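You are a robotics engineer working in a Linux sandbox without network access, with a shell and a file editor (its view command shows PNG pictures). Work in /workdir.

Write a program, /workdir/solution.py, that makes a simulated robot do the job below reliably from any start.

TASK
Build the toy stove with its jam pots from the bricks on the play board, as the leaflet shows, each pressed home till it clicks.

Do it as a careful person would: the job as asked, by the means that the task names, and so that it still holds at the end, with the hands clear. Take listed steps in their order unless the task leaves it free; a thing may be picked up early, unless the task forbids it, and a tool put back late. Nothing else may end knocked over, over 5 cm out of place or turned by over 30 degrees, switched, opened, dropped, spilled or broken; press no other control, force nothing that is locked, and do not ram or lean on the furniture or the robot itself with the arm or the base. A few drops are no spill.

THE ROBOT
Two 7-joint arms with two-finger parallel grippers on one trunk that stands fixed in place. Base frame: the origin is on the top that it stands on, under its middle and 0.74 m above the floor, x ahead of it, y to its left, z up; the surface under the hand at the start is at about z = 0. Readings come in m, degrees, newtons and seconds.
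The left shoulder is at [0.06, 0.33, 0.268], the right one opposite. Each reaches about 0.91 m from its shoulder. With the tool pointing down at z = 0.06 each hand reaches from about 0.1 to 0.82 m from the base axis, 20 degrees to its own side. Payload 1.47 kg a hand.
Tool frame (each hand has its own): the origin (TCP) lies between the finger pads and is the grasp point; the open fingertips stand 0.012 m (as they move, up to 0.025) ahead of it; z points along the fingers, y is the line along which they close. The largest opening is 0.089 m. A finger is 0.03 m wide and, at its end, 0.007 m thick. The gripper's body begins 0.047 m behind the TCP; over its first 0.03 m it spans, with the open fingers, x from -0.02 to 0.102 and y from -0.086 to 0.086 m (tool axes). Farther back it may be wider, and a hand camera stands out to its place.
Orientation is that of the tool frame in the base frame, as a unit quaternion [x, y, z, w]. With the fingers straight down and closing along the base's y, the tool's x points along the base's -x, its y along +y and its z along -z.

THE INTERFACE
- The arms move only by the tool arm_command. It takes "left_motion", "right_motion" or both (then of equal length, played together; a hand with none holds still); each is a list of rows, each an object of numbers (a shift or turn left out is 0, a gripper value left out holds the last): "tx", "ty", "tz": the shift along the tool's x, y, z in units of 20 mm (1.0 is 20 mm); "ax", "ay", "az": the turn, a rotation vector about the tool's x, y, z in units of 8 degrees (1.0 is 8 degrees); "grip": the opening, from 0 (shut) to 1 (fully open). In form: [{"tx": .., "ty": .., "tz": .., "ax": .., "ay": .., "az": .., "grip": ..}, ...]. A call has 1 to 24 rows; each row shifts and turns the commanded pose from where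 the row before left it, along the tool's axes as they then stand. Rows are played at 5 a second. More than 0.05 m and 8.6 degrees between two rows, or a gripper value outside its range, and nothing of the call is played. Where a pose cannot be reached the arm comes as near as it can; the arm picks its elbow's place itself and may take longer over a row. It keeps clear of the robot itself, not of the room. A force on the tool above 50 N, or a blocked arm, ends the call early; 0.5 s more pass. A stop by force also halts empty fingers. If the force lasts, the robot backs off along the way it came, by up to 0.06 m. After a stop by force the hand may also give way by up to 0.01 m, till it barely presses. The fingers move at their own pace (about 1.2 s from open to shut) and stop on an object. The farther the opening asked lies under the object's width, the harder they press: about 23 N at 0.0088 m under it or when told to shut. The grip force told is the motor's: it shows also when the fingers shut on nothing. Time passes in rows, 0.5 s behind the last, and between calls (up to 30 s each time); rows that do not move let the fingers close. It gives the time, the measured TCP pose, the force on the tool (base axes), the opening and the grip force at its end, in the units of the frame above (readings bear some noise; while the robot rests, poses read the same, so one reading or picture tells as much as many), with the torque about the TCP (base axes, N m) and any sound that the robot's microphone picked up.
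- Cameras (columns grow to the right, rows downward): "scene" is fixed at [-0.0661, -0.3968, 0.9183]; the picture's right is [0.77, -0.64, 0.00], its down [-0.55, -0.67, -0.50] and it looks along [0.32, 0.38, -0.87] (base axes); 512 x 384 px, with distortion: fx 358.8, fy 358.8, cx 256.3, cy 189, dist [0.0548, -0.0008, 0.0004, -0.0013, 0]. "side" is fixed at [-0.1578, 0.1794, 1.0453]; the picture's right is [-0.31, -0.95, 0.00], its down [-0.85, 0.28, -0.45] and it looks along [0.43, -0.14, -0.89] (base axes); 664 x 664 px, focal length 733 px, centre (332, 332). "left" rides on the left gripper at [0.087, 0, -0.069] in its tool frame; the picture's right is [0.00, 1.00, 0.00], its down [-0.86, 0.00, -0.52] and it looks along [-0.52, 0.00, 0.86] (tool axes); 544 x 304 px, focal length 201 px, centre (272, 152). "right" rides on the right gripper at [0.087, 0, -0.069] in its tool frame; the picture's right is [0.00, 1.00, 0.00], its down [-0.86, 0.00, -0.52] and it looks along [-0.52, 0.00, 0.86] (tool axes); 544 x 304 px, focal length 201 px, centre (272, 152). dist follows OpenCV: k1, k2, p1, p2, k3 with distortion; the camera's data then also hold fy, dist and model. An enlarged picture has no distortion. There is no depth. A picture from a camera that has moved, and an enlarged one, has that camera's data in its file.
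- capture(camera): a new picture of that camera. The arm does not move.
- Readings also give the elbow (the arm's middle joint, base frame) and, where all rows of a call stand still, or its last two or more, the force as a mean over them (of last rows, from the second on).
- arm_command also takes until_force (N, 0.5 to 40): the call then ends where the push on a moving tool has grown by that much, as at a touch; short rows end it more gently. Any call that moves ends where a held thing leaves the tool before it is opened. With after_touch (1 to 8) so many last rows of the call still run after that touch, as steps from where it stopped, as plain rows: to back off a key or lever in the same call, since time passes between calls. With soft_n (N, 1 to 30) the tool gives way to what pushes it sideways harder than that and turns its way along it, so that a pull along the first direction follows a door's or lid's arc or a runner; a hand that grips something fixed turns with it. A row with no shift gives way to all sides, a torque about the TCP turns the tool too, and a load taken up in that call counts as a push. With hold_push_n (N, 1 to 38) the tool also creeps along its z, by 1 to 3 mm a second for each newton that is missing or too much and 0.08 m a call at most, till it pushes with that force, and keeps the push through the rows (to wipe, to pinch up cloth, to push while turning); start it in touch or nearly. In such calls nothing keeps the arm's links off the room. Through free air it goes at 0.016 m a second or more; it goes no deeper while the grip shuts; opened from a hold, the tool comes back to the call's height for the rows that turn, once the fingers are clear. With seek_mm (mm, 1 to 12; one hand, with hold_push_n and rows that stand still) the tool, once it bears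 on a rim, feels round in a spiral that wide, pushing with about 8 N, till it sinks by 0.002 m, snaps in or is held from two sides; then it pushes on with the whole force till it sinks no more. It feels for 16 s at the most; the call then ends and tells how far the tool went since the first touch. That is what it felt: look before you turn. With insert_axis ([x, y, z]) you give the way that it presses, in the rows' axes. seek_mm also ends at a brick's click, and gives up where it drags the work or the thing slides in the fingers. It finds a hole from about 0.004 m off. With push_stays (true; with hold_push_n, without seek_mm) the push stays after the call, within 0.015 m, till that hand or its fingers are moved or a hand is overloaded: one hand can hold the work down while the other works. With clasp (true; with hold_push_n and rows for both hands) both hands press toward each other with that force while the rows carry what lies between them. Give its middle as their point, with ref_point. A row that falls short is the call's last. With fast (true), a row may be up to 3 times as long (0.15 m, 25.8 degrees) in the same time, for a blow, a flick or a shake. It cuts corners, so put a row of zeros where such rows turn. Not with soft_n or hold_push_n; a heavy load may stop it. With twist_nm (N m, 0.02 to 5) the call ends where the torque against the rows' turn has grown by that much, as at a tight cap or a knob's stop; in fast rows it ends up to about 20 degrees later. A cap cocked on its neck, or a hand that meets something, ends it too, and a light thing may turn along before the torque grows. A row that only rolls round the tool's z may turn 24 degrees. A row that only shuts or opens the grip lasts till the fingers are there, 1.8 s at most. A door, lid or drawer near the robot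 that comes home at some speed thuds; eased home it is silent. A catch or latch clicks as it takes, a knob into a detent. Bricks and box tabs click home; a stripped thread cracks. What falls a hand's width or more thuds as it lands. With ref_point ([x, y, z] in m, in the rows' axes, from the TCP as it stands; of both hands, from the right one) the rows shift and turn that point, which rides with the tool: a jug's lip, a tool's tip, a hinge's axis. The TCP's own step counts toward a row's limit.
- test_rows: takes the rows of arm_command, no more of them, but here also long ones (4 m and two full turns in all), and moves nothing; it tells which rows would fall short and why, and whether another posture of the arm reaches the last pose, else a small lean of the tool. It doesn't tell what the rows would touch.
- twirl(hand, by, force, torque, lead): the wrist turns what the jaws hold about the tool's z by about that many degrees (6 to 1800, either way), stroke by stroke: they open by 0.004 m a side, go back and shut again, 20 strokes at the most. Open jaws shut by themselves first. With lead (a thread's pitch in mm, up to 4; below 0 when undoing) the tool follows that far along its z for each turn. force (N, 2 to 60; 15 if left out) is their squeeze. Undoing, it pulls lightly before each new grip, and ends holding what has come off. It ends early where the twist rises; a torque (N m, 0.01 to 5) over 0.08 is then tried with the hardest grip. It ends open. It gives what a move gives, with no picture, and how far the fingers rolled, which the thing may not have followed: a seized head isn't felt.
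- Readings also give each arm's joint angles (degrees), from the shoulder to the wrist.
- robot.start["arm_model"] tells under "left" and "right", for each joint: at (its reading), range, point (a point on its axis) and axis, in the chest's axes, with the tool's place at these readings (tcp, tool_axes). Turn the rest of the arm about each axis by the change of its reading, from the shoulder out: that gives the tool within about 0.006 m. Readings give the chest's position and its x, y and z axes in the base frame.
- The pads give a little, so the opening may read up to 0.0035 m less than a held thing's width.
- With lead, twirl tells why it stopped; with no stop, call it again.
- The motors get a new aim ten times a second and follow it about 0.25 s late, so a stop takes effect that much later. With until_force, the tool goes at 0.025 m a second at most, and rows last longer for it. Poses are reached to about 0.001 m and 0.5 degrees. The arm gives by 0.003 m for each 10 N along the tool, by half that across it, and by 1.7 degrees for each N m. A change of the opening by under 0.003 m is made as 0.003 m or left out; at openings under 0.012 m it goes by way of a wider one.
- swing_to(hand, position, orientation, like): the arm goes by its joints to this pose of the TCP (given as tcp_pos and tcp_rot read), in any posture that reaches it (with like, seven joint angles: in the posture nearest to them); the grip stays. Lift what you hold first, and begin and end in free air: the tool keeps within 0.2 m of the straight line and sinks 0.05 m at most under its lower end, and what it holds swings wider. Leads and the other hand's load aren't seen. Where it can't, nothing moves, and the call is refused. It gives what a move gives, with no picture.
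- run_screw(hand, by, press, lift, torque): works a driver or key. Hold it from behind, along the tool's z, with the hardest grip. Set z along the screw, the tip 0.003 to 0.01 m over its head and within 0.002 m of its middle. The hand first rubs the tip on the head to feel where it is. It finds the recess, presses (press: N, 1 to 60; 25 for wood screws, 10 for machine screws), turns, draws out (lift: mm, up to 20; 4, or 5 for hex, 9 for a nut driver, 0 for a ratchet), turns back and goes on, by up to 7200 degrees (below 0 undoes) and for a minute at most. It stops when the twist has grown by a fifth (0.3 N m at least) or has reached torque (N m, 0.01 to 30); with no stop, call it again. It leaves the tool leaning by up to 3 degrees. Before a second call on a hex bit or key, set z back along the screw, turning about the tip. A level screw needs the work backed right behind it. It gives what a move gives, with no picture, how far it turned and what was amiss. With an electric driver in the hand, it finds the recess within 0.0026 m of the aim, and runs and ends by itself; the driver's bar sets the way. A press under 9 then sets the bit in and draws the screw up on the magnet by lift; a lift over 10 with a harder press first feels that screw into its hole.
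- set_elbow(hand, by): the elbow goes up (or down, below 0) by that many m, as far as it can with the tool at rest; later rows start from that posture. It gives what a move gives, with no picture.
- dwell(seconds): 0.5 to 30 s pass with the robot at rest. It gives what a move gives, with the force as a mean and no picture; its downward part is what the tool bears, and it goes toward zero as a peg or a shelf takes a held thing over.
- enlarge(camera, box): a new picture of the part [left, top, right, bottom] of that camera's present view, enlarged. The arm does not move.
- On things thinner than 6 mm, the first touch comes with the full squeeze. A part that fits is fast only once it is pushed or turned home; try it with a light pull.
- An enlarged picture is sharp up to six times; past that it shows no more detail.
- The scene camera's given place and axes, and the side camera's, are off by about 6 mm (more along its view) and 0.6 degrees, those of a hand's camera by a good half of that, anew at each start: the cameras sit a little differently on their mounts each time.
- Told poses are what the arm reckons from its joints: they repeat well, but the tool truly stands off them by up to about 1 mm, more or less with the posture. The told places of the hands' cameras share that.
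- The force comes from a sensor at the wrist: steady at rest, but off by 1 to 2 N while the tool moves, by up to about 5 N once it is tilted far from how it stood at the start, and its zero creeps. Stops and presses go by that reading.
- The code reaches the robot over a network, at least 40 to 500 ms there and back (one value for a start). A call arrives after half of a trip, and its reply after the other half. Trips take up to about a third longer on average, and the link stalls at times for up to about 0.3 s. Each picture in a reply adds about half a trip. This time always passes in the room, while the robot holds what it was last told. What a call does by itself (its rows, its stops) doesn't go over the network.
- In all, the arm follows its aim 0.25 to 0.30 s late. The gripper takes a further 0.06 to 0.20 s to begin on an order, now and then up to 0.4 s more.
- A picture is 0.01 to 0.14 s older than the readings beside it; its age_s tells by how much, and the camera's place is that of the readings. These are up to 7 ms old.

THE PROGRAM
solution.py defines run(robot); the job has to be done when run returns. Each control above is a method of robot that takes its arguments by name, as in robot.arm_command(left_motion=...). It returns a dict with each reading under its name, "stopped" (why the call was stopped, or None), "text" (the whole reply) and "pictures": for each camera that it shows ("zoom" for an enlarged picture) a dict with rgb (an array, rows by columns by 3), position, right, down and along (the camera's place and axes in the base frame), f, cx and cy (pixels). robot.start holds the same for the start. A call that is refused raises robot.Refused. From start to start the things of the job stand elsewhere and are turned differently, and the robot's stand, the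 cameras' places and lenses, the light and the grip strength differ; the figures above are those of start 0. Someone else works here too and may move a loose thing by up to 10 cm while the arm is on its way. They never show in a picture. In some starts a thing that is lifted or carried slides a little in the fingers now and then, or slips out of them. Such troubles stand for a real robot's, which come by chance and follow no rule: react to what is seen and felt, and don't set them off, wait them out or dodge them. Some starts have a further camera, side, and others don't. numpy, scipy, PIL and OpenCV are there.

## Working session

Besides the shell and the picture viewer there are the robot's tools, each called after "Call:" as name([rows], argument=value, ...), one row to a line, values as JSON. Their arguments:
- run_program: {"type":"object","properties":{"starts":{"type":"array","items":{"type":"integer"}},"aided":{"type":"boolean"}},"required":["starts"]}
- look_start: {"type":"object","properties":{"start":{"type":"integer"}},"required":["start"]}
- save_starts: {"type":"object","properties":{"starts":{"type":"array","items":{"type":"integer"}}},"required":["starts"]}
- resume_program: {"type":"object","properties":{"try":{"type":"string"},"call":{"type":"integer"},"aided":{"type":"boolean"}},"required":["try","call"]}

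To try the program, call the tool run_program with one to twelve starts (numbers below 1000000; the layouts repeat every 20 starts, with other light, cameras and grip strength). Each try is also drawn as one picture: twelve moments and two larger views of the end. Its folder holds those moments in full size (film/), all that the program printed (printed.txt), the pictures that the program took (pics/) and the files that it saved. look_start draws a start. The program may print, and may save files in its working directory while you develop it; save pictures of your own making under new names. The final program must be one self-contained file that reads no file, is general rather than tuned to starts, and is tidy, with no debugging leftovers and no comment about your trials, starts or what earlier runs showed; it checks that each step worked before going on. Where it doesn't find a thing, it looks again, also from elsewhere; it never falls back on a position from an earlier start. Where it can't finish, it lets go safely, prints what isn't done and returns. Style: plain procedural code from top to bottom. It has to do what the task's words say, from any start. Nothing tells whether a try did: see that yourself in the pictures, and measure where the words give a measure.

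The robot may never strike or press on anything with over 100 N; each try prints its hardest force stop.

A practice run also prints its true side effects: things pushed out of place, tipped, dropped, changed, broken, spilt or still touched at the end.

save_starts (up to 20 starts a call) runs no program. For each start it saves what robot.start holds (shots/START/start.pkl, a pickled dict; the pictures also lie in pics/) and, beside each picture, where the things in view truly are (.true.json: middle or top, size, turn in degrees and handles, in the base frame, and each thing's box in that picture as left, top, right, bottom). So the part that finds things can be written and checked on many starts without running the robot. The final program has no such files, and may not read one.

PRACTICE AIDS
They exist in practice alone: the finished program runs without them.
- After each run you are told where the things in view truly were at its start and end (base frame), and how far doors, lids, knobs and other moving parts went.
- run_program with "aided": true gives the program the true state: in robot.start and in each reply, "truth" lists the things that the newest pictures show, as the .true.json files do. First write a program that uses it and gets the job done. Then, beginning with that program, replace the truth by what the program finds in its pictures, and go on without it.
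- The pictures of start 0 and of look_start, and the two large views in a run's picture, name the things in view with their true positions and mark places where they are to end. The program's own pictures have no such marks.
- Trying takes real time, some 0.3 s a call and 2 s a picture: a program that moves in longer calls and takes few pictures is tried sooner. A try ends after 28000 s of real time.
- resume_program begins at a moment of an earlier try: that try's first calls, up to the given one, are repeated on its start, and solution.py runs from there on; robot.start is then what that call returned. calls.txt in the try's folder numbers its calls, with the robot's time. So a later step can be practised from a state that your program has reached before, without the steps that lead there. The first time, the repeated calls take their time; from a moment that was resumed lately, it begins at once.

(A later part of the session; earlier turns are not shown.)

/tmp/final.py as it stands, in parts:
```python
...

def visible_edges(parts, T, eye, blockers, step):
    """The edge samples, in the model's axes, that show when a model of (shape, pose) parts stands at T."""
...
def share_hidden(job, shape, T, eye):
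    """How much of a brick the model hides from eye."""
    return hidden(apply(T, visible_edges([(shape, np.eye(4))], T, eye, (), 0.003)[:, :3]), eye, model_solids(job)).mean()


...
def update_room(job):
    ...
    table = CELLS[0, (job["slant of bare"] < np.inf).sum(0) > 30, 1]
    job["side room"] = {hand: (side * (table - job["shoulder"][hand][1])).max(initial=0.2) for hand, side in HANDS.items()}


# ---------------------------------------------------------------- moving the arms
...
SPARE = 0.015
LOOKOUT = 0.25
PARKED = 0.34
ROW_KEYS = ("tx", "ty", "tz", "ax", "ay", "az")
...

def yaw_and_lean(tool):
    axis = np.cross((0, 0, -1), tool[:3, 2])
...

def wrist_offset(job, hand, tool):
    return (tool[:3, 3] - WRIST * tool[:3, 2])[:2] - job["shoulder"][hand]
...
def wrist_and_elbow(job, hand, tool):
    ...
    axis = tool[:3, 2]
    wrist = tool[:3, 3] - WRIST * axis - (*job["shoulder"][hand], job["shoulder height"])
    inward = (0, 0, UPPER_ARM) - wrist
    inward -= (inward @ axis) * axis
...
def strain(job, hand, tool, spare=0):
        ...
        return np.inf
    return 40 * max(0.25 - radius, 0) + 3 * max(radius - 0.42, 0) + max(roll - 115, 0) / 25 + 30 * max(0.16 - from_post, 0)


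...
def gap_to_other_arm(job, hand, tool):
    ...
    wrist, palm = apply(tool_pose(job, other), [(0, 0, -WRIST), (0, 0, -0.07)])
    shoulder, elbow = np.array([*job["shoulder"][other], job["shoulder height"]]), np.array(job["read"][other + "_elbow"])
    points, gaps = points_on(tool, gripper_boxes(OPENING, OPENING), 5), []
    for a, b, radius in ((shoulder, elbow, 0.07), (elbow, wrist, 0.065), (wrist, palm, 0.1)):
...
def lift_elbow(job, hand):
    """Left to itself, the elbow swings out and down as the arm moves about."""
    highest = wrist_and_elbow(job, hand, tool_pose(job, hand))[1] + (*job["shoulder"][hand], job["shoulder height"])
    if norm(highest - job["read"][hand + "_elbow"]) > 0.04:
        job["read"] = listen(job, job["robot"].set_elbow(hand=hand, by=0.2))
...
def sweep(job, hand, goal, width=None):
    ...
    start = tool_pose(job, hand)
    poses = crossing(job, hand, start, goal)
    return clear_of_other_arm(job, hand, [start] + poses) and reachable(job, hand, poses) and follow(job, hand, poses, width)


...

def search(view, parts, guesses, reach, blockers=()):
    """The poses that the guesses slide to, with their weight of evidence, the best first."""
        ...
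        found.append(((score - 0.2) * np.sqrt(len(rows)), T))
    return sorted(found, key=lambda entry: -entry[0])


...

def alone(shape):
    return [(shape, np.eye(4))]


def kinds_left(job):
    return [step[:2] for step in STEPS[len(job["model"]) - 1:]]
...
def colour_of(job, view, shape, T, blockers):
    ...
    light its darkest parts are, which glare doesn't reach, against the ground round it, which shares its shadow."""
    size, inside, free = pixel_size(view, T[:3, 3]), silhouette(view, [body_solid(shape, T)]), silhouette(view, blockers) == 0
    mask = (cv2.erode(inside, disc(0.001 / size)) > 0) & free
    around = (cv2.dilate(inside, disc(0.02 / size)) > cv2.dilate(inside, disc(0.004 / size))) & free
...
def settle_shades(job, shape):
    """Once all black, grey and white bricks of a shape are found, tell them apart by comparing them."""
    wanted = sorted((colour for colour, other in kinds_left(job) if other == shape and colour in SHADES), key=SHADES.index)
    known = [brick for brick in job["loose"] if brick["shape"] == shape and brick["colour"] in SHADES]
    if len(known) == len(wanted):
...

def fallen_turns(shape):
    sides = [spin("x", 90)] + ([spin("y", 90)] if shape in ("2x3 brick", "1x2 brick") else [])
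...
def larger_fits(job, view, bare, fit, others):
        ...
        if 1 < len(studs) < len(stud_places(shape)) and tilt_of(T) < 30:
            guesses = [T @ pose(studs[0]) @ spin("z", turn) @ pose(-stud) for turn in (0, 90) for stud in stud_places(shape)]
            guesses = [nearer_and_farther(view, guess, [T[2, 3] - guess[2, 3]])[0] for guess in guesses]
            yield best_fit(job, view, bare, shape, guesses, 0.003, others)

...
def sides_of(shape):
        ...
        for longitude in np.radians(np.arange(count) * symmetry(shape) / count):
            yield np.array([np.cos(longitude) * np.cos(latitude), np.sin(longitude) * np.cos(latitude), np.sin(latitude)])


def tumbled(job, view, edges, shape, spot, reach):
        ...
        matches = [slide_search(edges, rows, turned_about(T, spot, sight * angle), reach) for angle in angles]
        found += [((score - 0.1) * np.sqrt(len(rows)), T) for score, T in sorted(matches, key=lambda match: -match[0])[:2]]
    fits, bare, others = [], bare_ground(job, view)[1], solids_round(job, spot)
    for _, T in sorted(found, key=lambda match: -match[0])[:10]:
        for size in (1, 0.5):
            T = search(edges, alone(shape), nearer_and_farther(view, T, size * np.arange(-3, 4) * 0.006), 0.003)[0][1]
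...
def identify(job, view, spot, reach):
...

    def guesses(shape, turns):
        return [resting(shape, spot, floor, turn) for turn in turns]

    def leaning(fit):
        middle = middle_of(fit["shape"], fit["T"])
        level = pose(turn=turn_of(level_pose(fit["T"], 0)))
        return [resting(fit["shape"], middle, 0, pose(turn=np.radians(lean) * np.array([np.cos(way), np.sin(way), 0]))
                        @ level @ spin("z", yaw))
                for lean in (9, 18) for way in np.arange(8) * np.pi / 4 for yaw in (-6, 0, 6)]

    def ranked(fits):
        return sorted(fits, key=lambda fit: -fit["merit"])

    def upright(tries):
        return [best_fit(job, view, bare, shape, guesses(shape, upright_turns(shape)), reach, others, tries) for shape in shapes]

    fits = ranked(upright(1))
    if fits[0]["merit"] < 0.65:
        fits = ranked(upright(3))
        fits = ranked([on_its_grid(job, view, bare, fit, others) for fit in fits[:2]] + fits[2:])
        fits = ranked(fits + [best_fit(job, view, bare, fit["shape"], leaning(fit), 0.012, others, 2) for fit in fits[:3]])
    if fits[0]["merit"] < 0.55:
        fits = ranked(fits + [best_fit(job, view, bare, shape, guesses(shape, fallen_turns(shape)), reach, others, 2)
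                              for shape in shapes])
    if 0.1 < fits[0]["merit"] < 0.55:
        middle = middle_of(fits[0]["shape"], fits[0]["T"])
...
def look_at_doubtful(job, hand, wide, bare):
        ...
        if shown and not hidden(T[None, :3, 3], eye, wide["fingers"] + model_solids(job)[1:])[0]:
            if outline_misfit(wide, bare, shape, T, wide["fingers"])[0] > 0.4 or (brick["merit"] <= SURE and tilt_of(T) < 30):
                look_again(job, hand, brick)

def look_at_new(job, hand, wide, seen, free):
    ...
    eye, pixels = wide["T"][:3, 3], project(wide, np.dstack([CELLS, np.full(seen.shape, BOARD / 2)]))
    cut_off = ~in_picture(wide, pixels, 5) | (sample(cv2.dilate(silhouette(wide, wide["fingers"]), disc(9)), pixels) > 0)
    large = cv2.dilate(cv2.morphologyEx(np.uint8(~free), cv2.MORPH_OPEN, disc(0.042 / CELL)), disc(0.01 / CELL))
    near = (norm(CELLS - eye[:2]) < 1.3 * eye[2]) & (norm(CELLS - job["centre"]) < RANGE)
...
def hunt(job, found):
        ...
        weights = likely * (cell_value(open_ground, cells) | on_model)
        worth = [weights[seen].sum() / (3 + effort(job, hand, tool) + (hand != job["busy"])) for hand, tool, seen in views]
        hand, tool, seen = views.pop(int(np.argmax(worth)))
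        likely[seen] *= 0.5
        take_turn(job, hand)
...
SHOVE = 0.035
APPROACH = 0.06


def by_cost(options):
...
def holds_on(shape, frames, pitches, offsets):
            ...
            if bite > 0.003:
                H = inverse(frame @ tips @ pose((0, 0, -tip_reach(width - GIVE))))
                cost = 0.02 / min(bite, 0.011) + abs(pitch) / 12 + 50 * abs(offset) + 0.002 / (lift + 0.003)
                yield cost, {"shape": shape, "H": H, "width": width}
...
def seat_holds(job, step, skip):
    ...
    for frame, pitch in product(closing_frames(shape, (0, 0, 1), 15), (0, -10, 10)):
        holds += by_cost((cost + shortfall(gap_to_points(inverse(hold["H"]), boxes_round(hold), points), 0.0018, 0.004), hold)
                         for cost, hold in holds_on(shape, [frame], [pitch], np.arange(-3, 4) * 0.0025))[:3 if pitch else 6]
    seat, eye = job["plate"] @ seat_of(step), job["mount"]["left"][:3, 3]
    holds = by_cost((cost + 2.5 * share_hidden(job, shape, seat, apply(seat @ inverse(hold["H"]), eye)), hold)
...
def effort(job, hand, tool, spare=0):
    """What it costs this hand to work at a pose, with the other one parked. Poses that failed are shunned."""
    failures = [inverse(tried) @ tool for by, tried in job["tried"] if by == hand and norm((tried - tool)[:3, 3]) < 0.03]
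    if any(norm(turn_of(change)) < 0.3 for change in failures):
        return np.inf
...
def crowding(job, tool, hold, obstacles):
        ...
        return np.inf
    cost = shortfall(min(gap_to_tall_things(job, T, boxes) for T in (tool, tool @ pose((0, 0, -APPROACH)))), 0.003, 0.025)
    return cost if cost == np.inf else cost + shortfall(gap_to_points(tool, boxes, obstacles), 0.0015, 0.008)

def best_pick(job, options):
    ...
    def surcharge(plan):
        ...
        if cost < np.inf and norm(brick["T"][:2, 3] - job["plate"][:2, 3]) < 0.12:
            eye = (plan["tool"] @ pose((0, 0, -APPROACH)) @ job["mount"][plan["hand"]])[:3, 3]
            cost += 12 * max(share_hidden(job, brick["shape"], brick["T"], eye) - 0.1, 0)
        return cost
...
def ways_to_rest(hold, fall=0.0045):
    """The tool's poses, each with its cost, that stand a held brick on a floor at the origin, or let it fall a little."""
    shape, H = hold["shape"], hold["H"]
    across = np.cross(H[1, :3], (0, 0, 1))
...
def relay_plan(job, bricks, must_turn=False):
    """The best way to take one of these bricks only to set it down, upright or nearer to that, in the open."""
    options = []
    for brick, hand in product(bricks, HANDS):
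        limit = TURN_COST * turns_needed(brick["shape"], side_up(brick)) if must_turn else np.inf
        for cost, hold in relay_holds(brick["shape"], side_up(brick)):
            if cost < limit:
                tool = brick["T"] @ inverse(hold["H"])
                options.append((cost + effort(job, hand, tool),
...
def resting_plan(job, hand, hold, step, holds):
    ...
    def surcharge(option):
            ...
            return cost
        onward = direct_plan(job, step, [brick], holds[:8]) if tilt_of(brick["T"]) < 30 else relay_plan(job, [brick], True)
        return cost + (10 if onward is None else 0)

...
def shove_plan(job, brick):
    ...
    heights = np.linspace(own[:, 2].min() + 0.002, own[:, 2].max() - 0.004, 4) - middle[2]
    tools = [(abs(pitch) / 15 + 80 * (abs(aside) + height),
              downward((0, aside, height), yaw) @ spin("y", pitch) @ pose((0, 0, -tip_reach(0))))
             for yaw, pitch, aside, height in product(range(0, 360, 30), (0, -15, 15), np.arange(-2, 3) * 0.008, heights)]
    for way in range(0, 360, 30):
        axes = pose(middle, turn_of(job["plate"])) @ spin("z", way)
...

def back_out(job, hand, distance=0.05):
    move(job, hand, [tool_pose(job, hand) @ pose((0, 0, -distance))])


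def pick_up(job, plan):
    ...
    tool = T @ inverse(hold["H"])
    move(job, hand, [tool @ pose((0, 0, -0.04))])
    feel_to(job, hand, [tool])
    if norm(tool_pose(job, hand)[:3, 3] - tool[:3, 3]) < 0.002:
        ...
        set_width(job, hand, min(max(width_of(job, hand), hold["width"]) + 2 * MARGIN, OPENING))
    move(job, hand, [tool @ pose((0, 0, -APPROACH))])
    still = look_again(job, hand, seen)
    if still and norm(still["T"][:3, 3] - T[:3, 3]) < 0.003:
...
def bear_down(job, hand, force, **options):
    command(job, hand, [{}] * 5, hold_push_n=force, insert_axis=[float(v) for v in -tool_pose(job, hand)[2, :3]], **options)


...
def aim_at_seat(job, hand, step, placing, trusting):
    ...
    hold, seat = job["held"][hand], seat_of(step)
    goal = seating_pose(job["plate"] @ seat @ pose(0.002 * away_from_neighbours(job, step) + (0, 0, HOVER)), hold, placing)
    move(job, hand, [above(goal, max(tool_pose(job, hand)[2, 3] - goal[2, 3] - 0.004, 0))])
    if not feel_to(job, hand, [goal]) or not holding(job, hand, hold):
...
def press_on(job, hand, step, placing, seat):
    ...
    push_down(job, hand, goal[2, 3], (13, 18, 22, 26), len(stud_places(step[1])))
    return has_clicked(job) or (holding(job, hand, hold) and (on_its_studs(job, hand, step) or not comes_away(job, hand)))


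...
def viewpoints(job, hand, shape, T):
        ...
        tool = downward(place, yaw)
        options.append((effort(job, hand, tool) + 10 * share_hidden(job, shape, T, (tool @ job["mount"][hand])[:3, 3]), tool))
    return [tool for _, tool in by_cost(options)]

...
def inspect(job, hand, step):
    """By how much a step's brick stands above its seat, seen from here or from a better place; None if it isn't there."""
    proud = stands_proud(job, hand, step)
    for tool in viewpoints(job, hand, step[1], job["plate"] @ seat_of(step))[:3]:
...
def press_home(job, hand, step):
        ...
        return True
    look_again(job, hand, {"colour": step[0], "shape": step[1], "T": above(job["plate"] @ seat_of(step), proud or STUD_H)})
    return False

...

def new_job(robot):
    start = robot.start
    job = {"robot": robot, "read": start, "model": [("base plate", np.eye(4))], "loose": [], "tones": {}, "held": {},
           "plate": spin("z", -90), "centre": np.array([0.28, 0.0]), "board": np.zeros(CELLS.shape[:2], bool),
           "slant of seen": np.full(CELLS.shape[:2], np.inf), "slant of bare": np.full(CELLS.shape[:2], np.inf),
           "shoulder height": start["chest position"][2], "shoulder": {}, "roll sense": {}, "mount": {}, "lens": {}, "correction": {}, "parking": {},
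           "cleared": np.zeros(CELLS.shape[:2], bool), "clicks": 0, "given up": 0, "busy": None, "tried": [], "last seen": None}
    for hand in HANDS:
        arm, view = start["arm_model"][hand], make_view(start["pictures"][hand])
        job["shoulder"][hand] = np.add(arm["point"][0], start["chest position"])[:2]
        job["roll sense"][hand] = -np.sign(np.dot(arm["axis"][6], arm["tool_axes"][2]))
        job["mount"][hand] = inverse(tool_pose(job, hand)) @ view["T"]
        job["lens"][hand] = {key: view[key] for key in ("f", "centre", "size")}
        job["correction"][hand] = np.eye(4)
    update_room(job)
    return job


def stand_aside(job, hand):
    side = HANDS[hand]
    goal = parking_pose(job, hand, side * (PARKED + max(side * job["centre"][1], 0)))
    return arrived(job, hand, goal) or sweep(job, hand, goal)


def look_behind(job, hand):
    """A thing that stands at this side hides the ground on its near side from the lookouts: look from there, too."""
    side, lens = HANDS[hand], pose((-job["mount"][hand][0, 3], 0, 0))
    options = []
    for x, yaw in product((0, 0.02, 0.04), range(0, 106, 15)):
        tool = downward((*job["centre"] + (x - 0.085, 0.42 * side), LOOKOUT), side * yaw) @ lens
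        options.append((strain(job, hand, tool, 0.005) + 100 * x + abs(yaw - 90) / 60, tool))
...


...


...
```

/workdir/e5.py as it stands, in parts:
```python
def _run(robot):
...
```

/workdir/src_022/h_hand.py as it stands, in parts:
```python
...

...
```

```bash
cd /workdir && cat > t11.py <<'EOF'
from dev import *
import dev
job=pickle.load(open('runs/035_start48/job13.pkl','rb'))
class R:
    class Refused(Exception): pass
    def test_rows(self,**k): return {'text':'ok'}
job['robot']=R()
def setpose(hand,T):
    job['read'][hand+'_tcp_pos']=list(T[:3,3]); job['read'][hand+'_tcp_rot']=list(Rotation.from_matrix(T[:3,:3]).as_quat())
setpose('right',job['parking']['right']); job['read']['right_elbow']=[-0.12,-0.32,0.505]
print(fmt(tool_pose(job,'left')),job['read']['left_joint angles'])
step=STEPS[12]; job['tried']=[]
def why(job, hand, poses, boxes, load):
    if min(elbow_room(job, hand, tool) for tool in poses) < min(elbow_room(job, hand, poses[0]), 0) - 0.015: return 'elbow %.3f'%min(elbow_room(job, hand, tool) for tool in poses)
    if not clear_of_other_arm(job, hand, poses): return 'other'
    poses = subdivide(poses, 0.015, 10)
    allowed = min(0.012, *(gap_to_tall_things(job, poses[k], boxes) - CELL for k in (0, -1)))
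    g=[gap_to_tall_things(job, tool, boxes) for tool in poses]
    if min(g)<allowed: return 'tall %.3f<%.3f at %s (%d/%d)'%(min(g),allowed,fmt(poses[int(np.argmin(g))]),np.argmin(g),len(g))
    return 'bricks?'
_w=way_is_clear
def way_is_clear(*a):
    r=_w(*a)
    if not r: print('      ',why(*a))
    return r
dev.way_is_clear=way_is_clear
for k in range(12):
    bricks=bricks_for(job,step); holds=seat_holds(job,step,bricks)
    plan=choose_plan(job,step,holds,7.5)
    if not plan: print('none'); break
    print(plan['hand'],'%.2f'%plan['cost'],fmt(plan['tool']),'yaw %.0f'%yaw_and_lean(plan['tool'])[0],'roll %.0f r %.3f'%(wrist_roll(job,plan['hand'],plan['tool']),norm(wrist_offset(job,plan['hand'],plan['tool']))))
    if plan['hand']=='left':
        way=plan_way(job,'left',plan['tool']@pose((0,0,-APPROACH)),0.04,None,[plan['tool']])
        print('   way',way is not None)
    job['tried'].append((plan['hand'],plan['tool']))
EOF
python3 t11.py 2>&1 | cut -c1-200
```

```text
[304.  349.5 249.3] rv [-179.89   -0.12    4.36] [-4.6, -48.1, 0.1, 152.0, -0.1, 76.0, -0.2]
left 5.88 [ 10.84 220.94  30.01] rv [ 180.     24.   -133.22] yaw 47 roll 170 r 0.217
       tall 0.000<0.012 at [151.87 107.09 169.18] rv [-168.03   11.36  -85.75] (24/47)
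       tall 0.000<0.012 at [180.45 117.63 143.77] rv [-175.75   21.21 -120.95] (21/41)
       tall 0.000<0.012 at [151.87 107.09 189.21] rv [-168.03   11.36  -85.75] (23/48)
       tall 0.000<0.012 at [180.45 117.63 170.16] rv [-175.75   21.21 -120.95] (21/43)
       tall 0.000<0.012 at [148.44 119.26 209.25] rv [-168.02   11.36  -84.62] (22/47)
       tall 0.000<0.012 at [180.45 117.63 196.54] rv [-175.75   21.21 -120.95] (21/45)
       tall 0.000<0.012 at [148.44 119.26 229.28] rv [-168.02   11.36  -84.62] (22/49)
       tall 0.000<0.012 at [180.45 117.63 222.93] rv [-175.75   21.21 -120.95] (21/47)
   way False
left 8.25 [  7.97 225.33  30.18] rv [ 180.     35.   -163.22] yaw 17 roll 159 r 0.238
       tall 0.000<0.012 at [155.28 118.06 176.02] rv [-159.87    8.99  -94.93] (23/50)
       tall 0.000<0.012 at [191.67 124.45 149.64] rv [-168.4    27.6  -138.63] (20/43)
       tall 0.000<0.012 at [153.73 120.4  195.19] rv [-160.09    8.65  -94.16] (22/50)
       tall 0.000<0.012 at [191.67 124.45 174.56] rv [-168.4    27.6  -138.63] (20/46)
       tall 0.000<0.012 at [156.27 124.71 213.98] rv [-160.29    7.9   -92.35] (21/52)
       tall 0.000<0.012 at [191.67 124.45 199.48] rv [-168.4    27.6  -138.63] (20/48)
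       tall 0.000<0.012 at [146.87 121.7  231.64] rv [-160.56    8.57  -94.25] (22/55)
       tall 0.000<0.012 at [191.67 124.45 224.4 ] rv [-168.4    27.6  -138.63] (20/50)
   way False
right 9.43 [ 28.07 218.55  30.18] rv [180.    35.   -43.22] yaw 137 roll 56 r 0.457
left 12.33 [ 28.07 218.55  30.18] rv [180.    35.   -43.22] yaw 137 roll 208 r 0.221
   way True
left 15.16 [ 27.57 219.03  29.41] rv [180.   -45.   136.78] yaw -43 roll 24 r 0.250
   way True
left 15.49 [  0.01 232.43  30.18] rv [180.    35.   166.78] yaw -13 roll 148 r 0.208
       tall 0.000<0.012 at [137.7  109.18 173.74] rv [-157.45    2.28 -107.43] (24/53)
   way True
left 18.83 [  0.01 232.43  30.18] rv [180.   -35.   -13.22] yaw 167 roll 328 r 0.208
       tall 0.000<0.012 at [ 57.13 102.08 165.12] rv [175.73 -24.81  -2.55] (31/54)
   way True
left 20.94 [ -2.01 232.91  27.78] rv [180.   -55.   -13.22] yaw 167 roll 336 r 0.264
       tall 0.000<0.012 at [ 54.03 100.47 173.19] rv [-177.21  -35.71  -17.1 ] (30/57)
       tall 0.008<0.012 at [271.05 210.67 193.02] rv [170.49 -24.79   9.48] (11/48)
       tall 0.000<0.012 at [ 24.37 104.93 192.14] rv [-173.53  -35.34  -23.43] (31/59)
       tall 0.008<0.012 at [271.05 210.67 207.09] rv [170.49 -24.79   9.48] (11/50)
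       tall 0.000<0.012 at [-19.37 108.07 210.67] rv [-167.82  -34.49  -33.61] (35/61)
       tall 0.008<0.012 at [271.05 210.67 221.16] rv [170.49 -24.79   9.48] (11/53)
       tall 0.009<0.012 at [194.73 179.66 233.59] rv [164.88 -25.56  20.95] (19/64)
       elbow -0.018
   way False
left 25.23 [ 19.46 228.8   30.18] rv [180.   -35.    16.78] yaw -163 roll 338 r 0.226
       tall 0.000<0.012 at [165.25 117.66 174.39] rv [179.4  -22.41  18.78] (23/50)
       tall 0.000<0.012 at [191.67 124.45 149.64] rv [-177.    -29.63   10.6 ] (20/43)
       tall 0.000<0.012 at [165.71 122.03 194.34] rv [179.71 -21.93  18.14] (23/52)
       tall 0.000<0.012 at [191.67 124.45 174.56] rv [-177.    -29.63   10.6 ] (20/45)
       tall 0.000<0.012 at [155.4  118.11 212.66] rv [-179.42  -21.93   15.83] (23/54)
       tall 0.000<0.012 at [191.67 124.45 199.48] rv [-177.    -29.63   10.6 ] (20/47)
       tall 0.000<0.012 at [153.85 120.44 231.27] rv [-179.03  -21.58   14.87] (23/55)
       tall 0.000<0.012 at [191.67 124.45 224.4 ] rv [-177.    -29.63   10.6 ] (20/50)
   way False
left 27.70 [ 13.96 224.27  38.61] rv [-180.     45.   -133.22] yaw 47 roll 172 r 0.286
   way True
none
```

```bash
cd /workdir && python3 showmap.py runs/035_start48 && ls -la v/a.png
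```

```text
-rw-r--r-- 1 agent agent 8367 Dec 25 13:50 v/a.png
```

```bash
cd /workdir && cat ed.py && cat > /tmp/e.py <<'EOF'
import sys; sys.path.insert(0,'/workdir')
from ed import *
# --- the way round the shoulder, and the lift
sub('d_arm.py','''def way_is_clear(job, hand, poses, boxes, load):''','''def to_the_front(job, hand, tool):
    """Poses, from this one on, that swing the hand as it stands round its shoulder till it is about ahead of it."""
    bearing, shoulder = heading(wrist_offset(job, hand, tool)), (*job["shoulder"][hand], 0)
    turns = -np.sign(bearing) * np.radians(np.arange(0, max(abs(bearing) - 20, 1), 20))
    return [turned_about(tool, shoulder, (0, 0, turn)) for turn in turns]


def way_is_clear(job, hand, poses, boxes, load):''')
sub('d_arm.py','''        choices = [[up] + crossing(job, hand, up, over), [up, out] + crossing(job, hand, out, back) + [over]]
        for way in choices:
            way = way + [goal]
''','''        ends = [([up], [over]), ([up, out], [over, back]), (to_the_front(job, hand, up), to_the_front(job, hand, over))]
        for first, last in ends:
            way = first + crossing(job, hand, first[-1], last[-1]) + last[::-1] + [goal]
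''')
sub('d_arm.py','''    """A clear way that the arm can go: up, out into the open, across, in and down. None if there is none.
    The poses beyond the goal must be within reach, too."""
    start, boxes = tool_pose(job, hand), gripper_boxes(min(width, width_of(job, hand)), max(width, width_of(job, hand)))
    tests = 0
''','''    """A clear way that the arm can go: up, out into the open or round the shoulder, across, in and down.
    None if there is none. The poses beyond the goal must be within reach, too."""
    start, boxes, tests = tool_pose(job, hand), gripper_boxes(*sorted((width, width_of(job, hand)))), 0
''')
sub('f_find.py','''def turned_about(T, point, turn):
    return pose(point, turn) @ pose(-np.asarray(point)) @ T


''','')
sub('a_model.py','''def inverse(T):''','''def turned_about(T, point, turn):
    return pose(point, turn) @ pose(-np.asarray(point)) @ T


def inverse(T):''')
sub('h_hand.py','''    hover = plan["tool"] @ pose((0, 0, -APPROACH))
    if not travel(job, hand, hover, hold["width"] + 2 * MARGIN, beyond=[plan["tool"]]):
''','''    hover, lifted = plan["tool"] @ pose((0, 0, -APPROACH)), raised(job, plan["tool"], CARRY)
    if not travel(job, hand, hover, hold["width"] + 2 * MARGIN, beyond=[plan["tool"], lifted]):
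''')
sub('h_hand.py','''HOVER = 0.008
''','''HOVER = 0.008
CARRY = 0.13
''')
sub('h_hand.py','''raised(job, tool_pose(job, hand), 0.13)''','''raised(job, tool_pose(job, hand), CARRY)''')
EOF
python3 /tmp/e.py && python3 t11.py 2>&1 | cut -c1-160 | head -30
```

```text
def sub(f,a,b):
    f='/workdir/src/'+f
    s=open(f).read(); assert s.count(a)==1,(f,a,s.count(a)); open(f,'w').write(s.replace(a,b))
def between(f,a,b,new):
    f='/workdir/src/'+f
    s=open(f).read(); i=s.index(a); j=s.index(b,i) if b else len(s); open(f,'w').write(s[:i]+new+s[j:])
[304.  349.5 249.3] rv [-179.89   -0.12    4.36] [-4.6, -48.1, 0.1, 152.0, -0.1, 76.0, -0.2]
left 5.88 [ 10.84 220.94  30.01] rv [ 180.     24.   -133.22] yaw 47 roll 170 r 0.217
       tall 0.000<0.012 at [151.87 107.09 169.18] rv [-168.03   11.36  -85.75] (24/47)
       tall 0.000<0.012 at [180.45 117.63 143.77] rv [-175.75   21.21 -120.95] (21/41)
       tall 0.000<0.012 at [ 91.18 190.6  132.05] rv [-180.     24.    -93.22] (27/40)
       tall 0.000<0.012 at [151.87 107.09 189.21] rv [-168.03   11.36  -85.75] (23/48)
       tall 0.000<0.012 at [180.45 117.63 170.16] rv [-175.75   21.21 -120.95] (21/43)
       tall 0.000<0.012 at [ 91.18 190.6  161.37] rv [-180.     24.    -93.22] (26/41)
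       tall 0.000<0.012 at [148.44 119.26 209.25] rv [-168.02   11.36  -84.62] (22/47)
       tall 0.000<0.012 at [180.45 117.63 196.54] rv [-175.75   21.21 -120.95] (21/45)
       tall 0.000<0.012 at [ 91.18 190.6  190.68] rv [-180.     24.    -93.22] (24/41)
       tall 0.000<0.012 at [148.44 119.26 229.28] rv [-168.02   11.36  -84.62] (22/49)
       tall 0.000<0.012 at [180.45 117.63 222.93] rv [-175.75   21.21 -120.95] (21/47)
       tall 0.000<0.012 at [ 91.18 190.6  220.  ] rv [-180.     24.    -93.22] (23/42)
   way False
left 8.25 [  7.97 225.33  30.18] rv [ 180.     35.   -163.22] yaw 17 roll 159 r 0.238
       tall 0.000<0.012 at [155.28 118.06 176.02] rv [-159.87    8.99  -94.93] (23/50)
       tall 0.000<0.012 at [191.67 124.45 149.64] rv [-168.4    27.6  -138.63] (20/43)
       tall 0.000<0.012 at [125.7  195.64 132.05] rv [-180.     35.    -98.22] (24/42)
       tall 0.000<0.012 at [153.73 120.4  195.19] rv [-160.09    8.65  -94.16] (22/50)
       tall 0.000<0.012 at [191.67 124.45 174.56] rv [-168.4    27.6  -138.63] (20/46)
       tall 0.000<0.012 at [124.85 189.8  161.37] rv [-180.     35.    -98.22] (24/44)
       tall 0.000<0.012 at [156.27 124.71 213.98] rv [-160.29    7.9   -92.35] (21/52)
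       tall 0.000<0.012 at [191.67 124.45 199.48] rv [-168.4    27.6  -138.63] (20/48)
       tall 0.000<0.012 at [124.01 183.97 190.68] rv [-180.     35.    -98.22] (22/44)
       tall 0.000<0.012 at [146.87 121.7  231.64] rv [-160.56    8.57  -94.25] (22/55)
       tall 0.000<0.012 at [191.67 124.45 224.4 ] rv [-168.4    27.6  -138.63] (20/50)
       tall 0.000<0.012 at [123.16 178.13 220.  ] rv [-180.     35.    -98.22] (22/46)
   way False
right 9.43 [ 28.07 218.55  30.18] rv [180.    35.   -43.22] yaw 137 roll 56 r 0.457
```

```bash
cd /workdir && cat > /tmp/e.py <<'EOF'
import sys; sys.path.insert(0,'/workdir')
from ed import *
between('d_arm.py','def to_the_front(','def way_is_clear(','')
sub('d_arm.py','''        ends = [([up], [over]), ([up, out], [over, back]), (to_the_front(job, hand, up), to_the_front(job, hand, over))]
        for first, last in ends:
            way = first + crossing(job, hand, first[-1], last[-1]) + last[::-1] + [goal]
''','''        for first, last in (([up], [over]), ([up, out], [back, over])):
            way = first + crossing(job, hand, first[-1], last[0]) + last[1:] + [goal]
''')
sub('d_arm.py','''    """A clear way that the arm can go: up, out into the open or round the shoulder, across, in and down.
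    None if there is none. The poses beyond the goal must be within reach, too."""
''','''    """A clear way that the arm can go: up, out into the open, across, in and down. None if there is none.
    The poses beyond the goal must be within reach, too."""
''')
# --- long lines
sub('c_room.py','''    return hidden(apply(T, visible_edges([(shape, np.eye(4))], T, eye, (), 0.003)[:, :3]), eye, model_solids(job)).mean()
''','''    return hidden(apply(T, visible_edges(alone(shape), T, eye, (), 0.003)[:, :3]), eye, model_solids(job)).mean()
''')
sub('f_find.py','''def alone(shape):
    return [(shape, np.eye(4))]


''','')
sub('a_model.py','''def visible_edges(parts,''','''def alone(shape):
    return [(shape, np.eye(4))]


def visible_edges(parts,''')
sub('c_room.py','''    job["side room"] = {hand: (side * (table - job["shoulder"][hand][1])).max(initial=0.2) for hand, side in HANDS.items()}
''','''    job["side room"] = {hand: (side * (table - job["shoulder"][hand][1])).max(initial=0.2)
                        for hand, side in HANDS.items()}
''')
sub('d_arm.py','''    return 40 * max(0.25 - radius, 0) + 3 * max(radius - 0.42, 0) + max(roll - 115, 0) / 25 + 30 * max(0.16 - from_post, 0)
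''','''    cramped = 40 * max(0.25 - radius, 0) + 30 * max(0.16 - from_post, 0)
    return cramped + 3 * max(radius - 0.42, 0) + max(roll - 115, 0) / 25
''')
sub('d_arm.py','''    shoulder, elbow = np.array([*job["shoulder"][other], job["shoulder height"]]), np.array(job["read"][other + "_elbow"])
''','''    shoulder, elbow = shoulder_of(job, other), np.array(job["read"][other + "_elbow"])
''')
sub('d_arm.py','''    wrist = tool[:3, 3] - WRIST * axis - (*job["shoulder"][hand], job["shoulder height"])
''','''    wrist = tool[:3, 3] - WRIST * axis - shoulder_of(job, hand)
''')
sub('d_arm.py','''[1] + (*job["shoulder"][hand], job["shoulder height"])
''','''[1] + shoulder_of(job, hand)
''')
sub('d_arm.py','''def wrist_offset(job, hand, tool):''','''def shoulder_of(job, hand):
    return np.array([*job["shoulder"][hand], job["shoulder height"]])


def wrist_offset(job, hand, tool):''')
sub('d_arm.py','''    poses = crossing(job, hand, start, goal)
    return clear_of_other_arm(job, hand, [start] + poses) and reachable(job, hand, poses) and follow(job, hand, poses, width)
''','''    way = crossing(job, hand, start, goal)
    return clear_of_other_arm(job, hand, [start] + way) and reachable(job, hand, way) and follow(job, hand, way, width)
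''')
sub('f_find.py','''    size, inside, free = pixel_size(view, T[:3, 3]), silhouette(view, [body_solid(shape, T)]), silhouette(view, blockers) == 0
''','''    size, free = pixel_size(view, T[:3, 3]), silhouette(view, blockers) == 0
    inside = silhouette(view, [body_solid(shape, T)])
''')
sub('f_find.py','''    wanted = sorted((colour for colour, other in kinds_left(job) if other == shape and colour in SHADES), key=SHADES.index)
''','''    wanted = [colour for colour in SHADES for kind in kinds_left(job) if kind == (colour, shape)]
''')
sub('f_find.py','''            guesses = [T @ pose(studs[0]) @ spin("z", turn) @ pose(-stud) for turn in (0, 90) for stud in stud_places(shape)]
''','''            guesses = [T @ pose(studs[0]) @ spin("z", turn) @ pose(-stud)
                       for turn, stud in product((0, 90), stud_places(shape))]
''')
sub('f_find.py','''            yield np.array([np.cos(longitude) * np.cos(latitude), np.sin(longitude) * np.cos(latitude), np.sin(latitude)])
''','''            yield np.cos(latitude) * np.array([np.cos(longitude), np.sin(longitude), 0]) + (0, 0, np.sin(latitude))
''')
sub('f_find.py','''        found += [((score - 0.1) * np.sqrt(len(rows)), T) for score, T in sorted(matches, key=lambda match: -match[0])[:2]]
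''','''        found += [((score - 0.1) * np.sqrt(len(rows)), T) for score, T in best_first(matches)[:2]]
''')
sub('f_find.py','''    for _, T in sorted(found, key=lambda match: -match[0])[:10]:
''','''    for _, T in best_first(found)[:10]:
''')
sub('e_look.py','''    return sorted(found, key=lambda entry: -entry[0])
''','''    return best_first(found)
''')
sub('e_look.py','''def search(view, parts,''','''def best_first(matches):
    return sorted(matches, key=lambda match: -match[0])


def search(view, parts,''')
sub('f_find.py','''    def guesses(shape, turns):
        return [resting(shape, spot, floor, turn) for turn in turns]

    def leaning(fit):
        middle = middle_of(fit["shape"], fit["T"])
        level = pose(turn=turn_of(level_pose(fit["T"], 0)))
        return [resting(fit["shape"], middle, 0, pose(turn=np.radians(lean) * np.array([np.cos(way), np.sin(way), 0]))
                        @ level @ spin("z", yaw))
                for lean in (9, 18) for way in np.arange(8) * np.pi / 4 for yaw in (-6, 0, 6)]

    def ranked(fits):
        return sorted(fits, key=lambda fit: -fit["merit"])

    def upright(tries):
        return [best_fit(job, view, bare, shape, guesses(shape, upright_turns(shape)), reach, others, tries) for shape in shapes]

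    fits = ranked(upright(1))
    if fits[0]["merit"] < 0.65:
        fits = ranked(upright(3))
        fits = ranked([on_its_grid(job, view, bare, fit, others) for fit in fits[:2]] + fits[2:])
        fits = ranked(fits + [best_fit(job, view, bare, fit["shape"], leaning(fit), 0.012, others, 2) for fit in fits[:3]])
    if fits[0]["merit"] < 0.55:
        fits = ranked(fits + [best_fit(job, view, bare, shape, guesses(shape, fallen_turns(shape)), reach, others, 2)
                              for shape in shapes])
''','''    def lying(shape, turns, tries):
        guesses = [resting(shape, spot, floor, turn) for turn in turns]
        return best_fit(job, view, bare, shape, guesses, reach, others, tries)

    def leaning(shape, T):
        guesses = [resting(shape, middle_of(shape, T), 0, turn) for turn in leaning_turns(heading(T[:3, 0]))]
        return best_fit(job, view, bare, shape, guesses, 0.012, others, 2)

    def ranked(fits):
        return sorted(fits, key=lambda fit: -fit["merit"])

    fits = ranked([lying(shape, upright_turns(shape), 1) for shape in shapes])
    if fits[0]["merit"] < 0.65:
        fits = ranked([lying(shape, upright_turns(shape), 3) for shape in shapes])
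        fits = ranked([on_its_grid(job, view, bare, fit, others) for fit in fits[:2]] + fits[2:])
        fits = ranked(fits + [leaning(fit["shape"], fit["T"]) for fit in fits[:3]])
    if fits[0]["merit"] < 0.55:
        fits = ranked(fits + [lying(shape, fallen_turns(shape), 2) for shape in shapes])
''')
sub('f_find.py','''def fallen_turns(shape):''','''def leaning_turns(yaw):
    return [spin("z", way) @ spin("x", lean) @ spin("z", yaw + change - way)
            for lean, way, change in product((9, 18), range(0, 360, 45), (-6, 0, 6))]


def fallen_turns(shape):''')
sub('f_find.py','''            if outline_misfit(wide, bare, shape, T, wide["fingers"])[0] > 0.4 or (brick["merit"] <= SURE and tilt_of(T) < 30):
''','''            holes, _ = outline_misfit(wide, bare, shape, T, wide["fingers"])
            if holes > 0.4 or (brick["merit"] <= SURE and tilt_of(T) < 30):
''')
sub('f_find.py','''    cut_off = ~in_picture(wide, pixels, 5) | (sample(cv2.dilate(silhouette(wide, wide["fingers"]), disc(9)), pixels) > 0)
''','''    fingers = cv2.dilate(silhouette(wide, wide["fingers"]), disc(9))
    cut_off = ~in_picture(wide, pixels, 5) | (sample(fingers, pixels) > 0)
''')
sub('f_find.py','''        worth = [weights[seen].sum() / (3 + effort(job, hand, tool) + (hand != job["busy"])) for hand, tool, seen in views]
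''','''        worth = [weights[seen].sum() / (3 + effort(job, hand, tool) + (hand != job["busy"]))
                 for hand, tool, seen in views]
''')
sub('g_plan.py','''        holds += by_cost((cost + shortfall(gap_to_points(inverse(hold["H"]), boxes_round(hold), points), 0.0018, 0.004), hold)
                         for cost, hold in holds_on(shape, [frame], [pitch], np.arange(-3, 4) * 0.0025))[:3 if pitch else 6]
''','''        options = []
        for cost, hold in holds_on(shape, [frame], [pitch], np.arange(-3, 4) * 0.0025):
            gap = gap_to_points(inverse(hold["H"]), boxes_round(hold), points)
            options.append((cost + shortfall(gap, 0.0018, 0.004), hold))
        holds += by_cost(options)[:3 if pitch else 6]
''')
sub('g_plan.py','''    failures = [inverse(tried) @ tool for by, tried in job["tried"] if by == hand and norm((tried - tool)[:3, 3]) < 0.03]
''','''    failures = [inverse(T) @ tool for by, T in job["tried"] if by == hand and norm((T - tool)[:3, 3]) < 0.03]
''')
sub('g_plan.py','''    cost = shortfall(min(gap_to_tall_things(job, T, boxes) for T in (tool, tool @ pose((0, 0, -APPROACH)))), 0.003, 0.025)
''','''    cost = shortfall(min(gap_to_tall_things(job, T, boxes) for T in (tool, behind(tool))), 0.003, 0.025)
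''')
sub('g_plan.py','''            eye = (plan["tool"] @ pose((0, 0, -APPROACH)) @ job["mount"][plan["hand"]])[:3, 3]
''','''            eye = eye_of(job, plan["hand"], behind(plan["tool"]))
''')
sub('g_plan.py','''APPROACH = 0.06
''','')
sub('d_arm.py','''def yaw_and_lean(tool):''','''def behind(tool, distance=APPROACH):
    return tool @ pose((0, 0, -distance))


def eye_of(job, hand, tool):
    return (tool @ job["mount"][hand])[:3, 3]


def yaw_and_lean(tool):''')
sub('d_arm.py','''LOOKOUT = 0.25
''','''APPROACH = 0.06
LOOKOUT = 0.25
''')
sub('h_hand.py','''    move(job, hand, [tool_pose(job, hand) @ pose((0, 0, -distance))])
''','''    move(job, hand, [behind(tool_pose(job, hand), distance)])
''')
sub('h_hand.py','''def back_out(job, hand, distance=0.05):''','''def back_out(job, hand, distance):''')
sub('h_hand.py','''    hover, lifted = plan["tool"] @ pose((0, 0, -APPROACH)), raised(job, plan["tool"], CARRY)
    if not travel(job, hand, hover, hold["width"] + 2 * MARGIN, beyond=[plan["tool"], lifted]):
''','''    onward = [plan["tool"], raised(job, plan["tool"], CARRY)]
    if not travel(job, hand, behind(plan["tool"]), hold["width"] + 2 * MARGIN, beyond=onward):
''')
sub('h_hand.py','''    move(job, hand, [tool @ pose((0, 0, -0.04))])
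''','''    move(job, hand, [behind(tool, 0.04)])
''')
sub('h_hand.py','''    move(job, hand, [tool @ pose((0, 0, -APPROACH))])
''','''    move(job, hand, [behind(tool)])
''')
sub('g_plan.py','''    """The tool's poses, each with its cost, that stand a held brick on a floor at the origin, or let it fall a little."""
''','''    """The tool's poses, each with its cost, that stand a held brick at the origin or let it fall there a little."""
''')
sub('g_plan.py','''        onward = direct_plan(job, step, [brick], holds[:8]) if tilt_of(brick["T"]) < 30 else relay_plan(job, [brick], True)
''','''        upright = tilt_of(brick["T"]) < 30
        onward = direct_plan(job, step, [brick], holds[:8]) if upright else relay_plan(job, [brick], must_turn=True)
''')
sub('g_plan.py','''    tools = [(abs(pitch) / 15 + 80 * (abs(aside) + height),
              downward((0, aside, height), yaw) @ spin("y", pitch) @ pose((0, 0, -tip_reach(0))))
             for yaw, pitch, aside, height in product(range(0, 360, 30), (0, -15, 15), np.arange(-2, 3) * 0.008, heights)]
''','''    tools = []
    for yaw, pitch, aside, height in product(range(0, 360, 30), (0, -15, 15), np.arange(-2, 3) * 0.008, heights):
        tips = downward((0, aside, height), yaw) @ spin("y", pitch)
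        tools.append((abs(pitch) / 15 + 80 * (abs(aside) + height), behind(tips, tip_reach(0))))
''')
sub('g_plan.py','''                H = inverse(frame @ tips @ pose((0, 0, -tip_reach(width - GIVE))))
''','''                H = inverse(behind(frame @ tips, tip_reach(width - GIVE)))
''')
sub('h_hand.py','''    command(job, hand, [{}] * 5, hold_push_n=force, insert_axis=[float(v) for v in -tool_pose(job, hand)[2, :3]], **options)
''','''    down = [float(v) for v in -tool_pose(job, hand)[2, :3]]
    command(job, hand, [{}] * 5, hold_push_n=force, insert_axis=down, **options)
''')
sub('h_hand.py','''    goal = seating_pose(job["plate"] @ seat @ pose(0.002 * away_from_neighbours(job, step) + (0, 0, HOVER)), hold, placing)
''','''    offset = pose(0.002 * away_from_neighbours(job, step) + (0, 0, HOVER))
    goal = seating_pose(job["plate"] @ seat @ offset, hold, placing)
''')
sub('h_hand.py','''    return has_clicked(job) or (holding(job, hand, hold) and (on_its_studs(job, hand, step) or not comes_away(job, hand)))
''','''    if has_clicked(job):
        return True
    return holding(job, hand, hold) and (on_its_studs(job, hand, step) or not comes_away(job, hand))
''')
sub('h_hand.py','''        options.append((effort(job, hand, tool) + 10 * share_hidden(job, shape, T, (tool @ job["mount"][hand])[:3, 3]), tool))
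''','''        options.append((effort(job, hand, tool) + 10 * share_hidden(job, shape, T, eye_of(job, hand, tool)), tool))
''')
sub('h_hand.py','''    """By how much a step's brick stands above its seat, seen from here or from a better place; None if it isn't there."""
''','''    """By how much a step's brick stands above its seat, seen from here or from elsewhere; None if it isn't there."""
''')
sub('h_hand.py','''    look_again(job, hand, {"colour": step[0], "shape": step[1], "T": above(job["plate"] @ seat_of(step), proud or STUD_H)})
''','''    T = above(job["plate"] @ seat_of(step), proud or STUD_H)
    look_again(job, hand, {"colour": step[0], "shape": step[1], "T": T})
''')
between('y_run.py','''def new_job(robot):''','''    for hand in HANDS:
        arm, view''','''def new_job(robot):
    """All that is known about the robot, the room and the work."""
    start, grid = robot.start, CELLS.shape[:2]
    job = {
        "robot": robot,
        "read": start,                            # the latest readings
        "shoulder": {},                           # by hand: the place of its shoulder on the table
        "shoulder height": start["chest position"][2],
        "roll sense": {},                         # by hand: the sense in which its last joint counts
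        "parking": {},                            # by hand: where it waits
        "mount": {},                              # by hand: its camera's pose in the tool's axes, as told
        "correction": {},                         # by hand: how its camera really sits against that
        "lens": {},
        "tones": {},                              # by hand: how its camera shows the board and the table
        "plate": spin("z", -90),                  # the base plate's pose, with its long side across at first
        "centre": np.array([0.28, 0.0]),          # the middle of the work
        "board": np.zeros(grid, bool),            # cells seen to belong to the play board
        "cleared": np.zeros(grid, bool),          # cells seen bare in the present search
        "slant of seen": np.full(grid, np.inf),   # for each cell, the least slant of a view that took it in
        "slant of bare": np.full(grid, np.inf),   # and of one that showed it bare
        "model": [("base plate", np.eye(4))],     # the shapes built in, with their poses on the plate
        "loose": [],                              # the bricks found lying about
        "held": {},                               # by hand: its hold
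        "busy": None,                             # the hand that worked last
        "clicks": 0,
        "given up": 0,                            # how many bricks the last search didn't find
        "last seen": None,                        # where a lost brick was
        "tried": [],                              # hands and poses that failed in this step
    }
''')
sub('y_run.py','''    return [brick for brick in job["loose"] if kind_of(brick) != step[:2] and norm(places - brick["T"][:2, 3]).min() < 0.08]
''','''    return [brick for brick in job["loose"]
            if kind_of(brick) != step[:2] and norm(places - brick["T"][:2, 3]).min() < 0.08]
''')
sub('y_run.py','''            job["tried"], seat = [], job["plate"] @ seat_of(step)
            shove(job, min(bricks_for(job, step) if holds else job["loose"], key=lambda brick: norm((brick["T"] - seat)[:3, 3])))
''','''            job["tried"], seat = [], job["plate"] @ seat_of(step)
            stuck = bricks_for(job, step) if holds else job["loose"]
            shove(job, min(stuck, key=lambda brick: norm((brick["T"] - seat)[:3, 3])))
''')
EOF
python3 /tmp/e.py && ./build.sh final && awk 'length > 120 {print FNR": "length": "$0}' solution.py; cp solution.py /tmp/final.py; ./build.sh
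cat > unused.py <<'EOF'
import ast,sys,builtins,re
src=open('/tmp/final.py').read(); t=ast.parse(src)
defs=[]
for n in t.body:
    if isinstance(n,ast.FunctionDef): defs.append(n.name)
    elif isinstance(n,ast.Assign):
        for x in ast.walk(n.targets[0]):
            if isinstance(x,ast.Name): defs.append(x.id)
    elif isinstance(n,(ast.Import,ast.ImportFrom)): defs+= [a.asname or a.name for a in n.names]
loads={x.id for x in ast.walk(t) if isinstance(x,ast.Name) and isinstance(x.ctx,ast.Load)}
print('unused',[d for d in defs if d not in loads]); print('dups',{d for d in defs if defs.count(d)>1})
for f in t.body:
    if isinstance(f,ast.FunctionDef):
        st={x.id for x in ast.walk(f) if isinstance(x,ast.Name) and isinstance(x.ctx,ast.Store)}|{a.arg for x in ast.walk(f) if isinstance(x,ast.arguments) for a in x.args+x.kwonlyargs+([x.kwarg] if x.kwarg else [])+([x.vararg] if x.vararg else [])}|{x.name for x in ast.walk(f) if isinstance(x,ast.FunctionDef) and x is not f}|{x.name for x in ast.walk(f) if isinstance(x,ast.ExceptHandler)}
        ld={x.id for x in ast.walk(f) if isinstance(x,ast.Name) and isinstance(x.ctx,ast.Load)}
        u=st-ld-{'_',None}; 
        if u: print(f.name,'unused locals',u)
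        m=ld-st-set(defs)-set(dir(builtins))
        if m: print(f.name,'UNDEFINED',m)
        sh=st&set(defs)
        if sh: print(f.name,'shadows',sh)
keys=set(re.findall(r'"([a-z ]+)":',src)); print('keys never read',[k for k in keys if not re.search(r'\["%s"\]|get\("%s"'%(k,k),src)])
EOF
python3 unused.py
```

```text
2300 solution.py
2383 solution.py
unused ['run']
dups set()
keys never read ['round plate', 'base plate', 'round brick', 'right', 'small round brick']
```

```bash
cd /workdir && cat > /tmp/e.py <<'EOF'
import sys; sys.path.insert(0,'/workdir')
from ed import *
sub('y_run.py','''            log(job, "LOST")  #D
            job["last seen"] = tool_pose(job, hand)[:3, 3]
            del job["held"][hand]
''','''            log(job, "LOST")  #D
            print("Slipped out of the fingers:", *kind_of(job["held"].pop(hand)))
            job["last seen"] = tool_pose(job, hand)[:3, 3]
''')
sub('y_run.py','''    for colour, shape in kinds_left(job):
        print("Not built in:", colour, shape)''','''    print(len(job["model"]) - 1, "of", len(STEPS), "bricks are built in.")
    for kind in kinds_left(job):
        print("Not built in:", *kind)''')
EOF
python3 /tmp/e.py && ./build.sh
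```

```text
2384 solution.py
```

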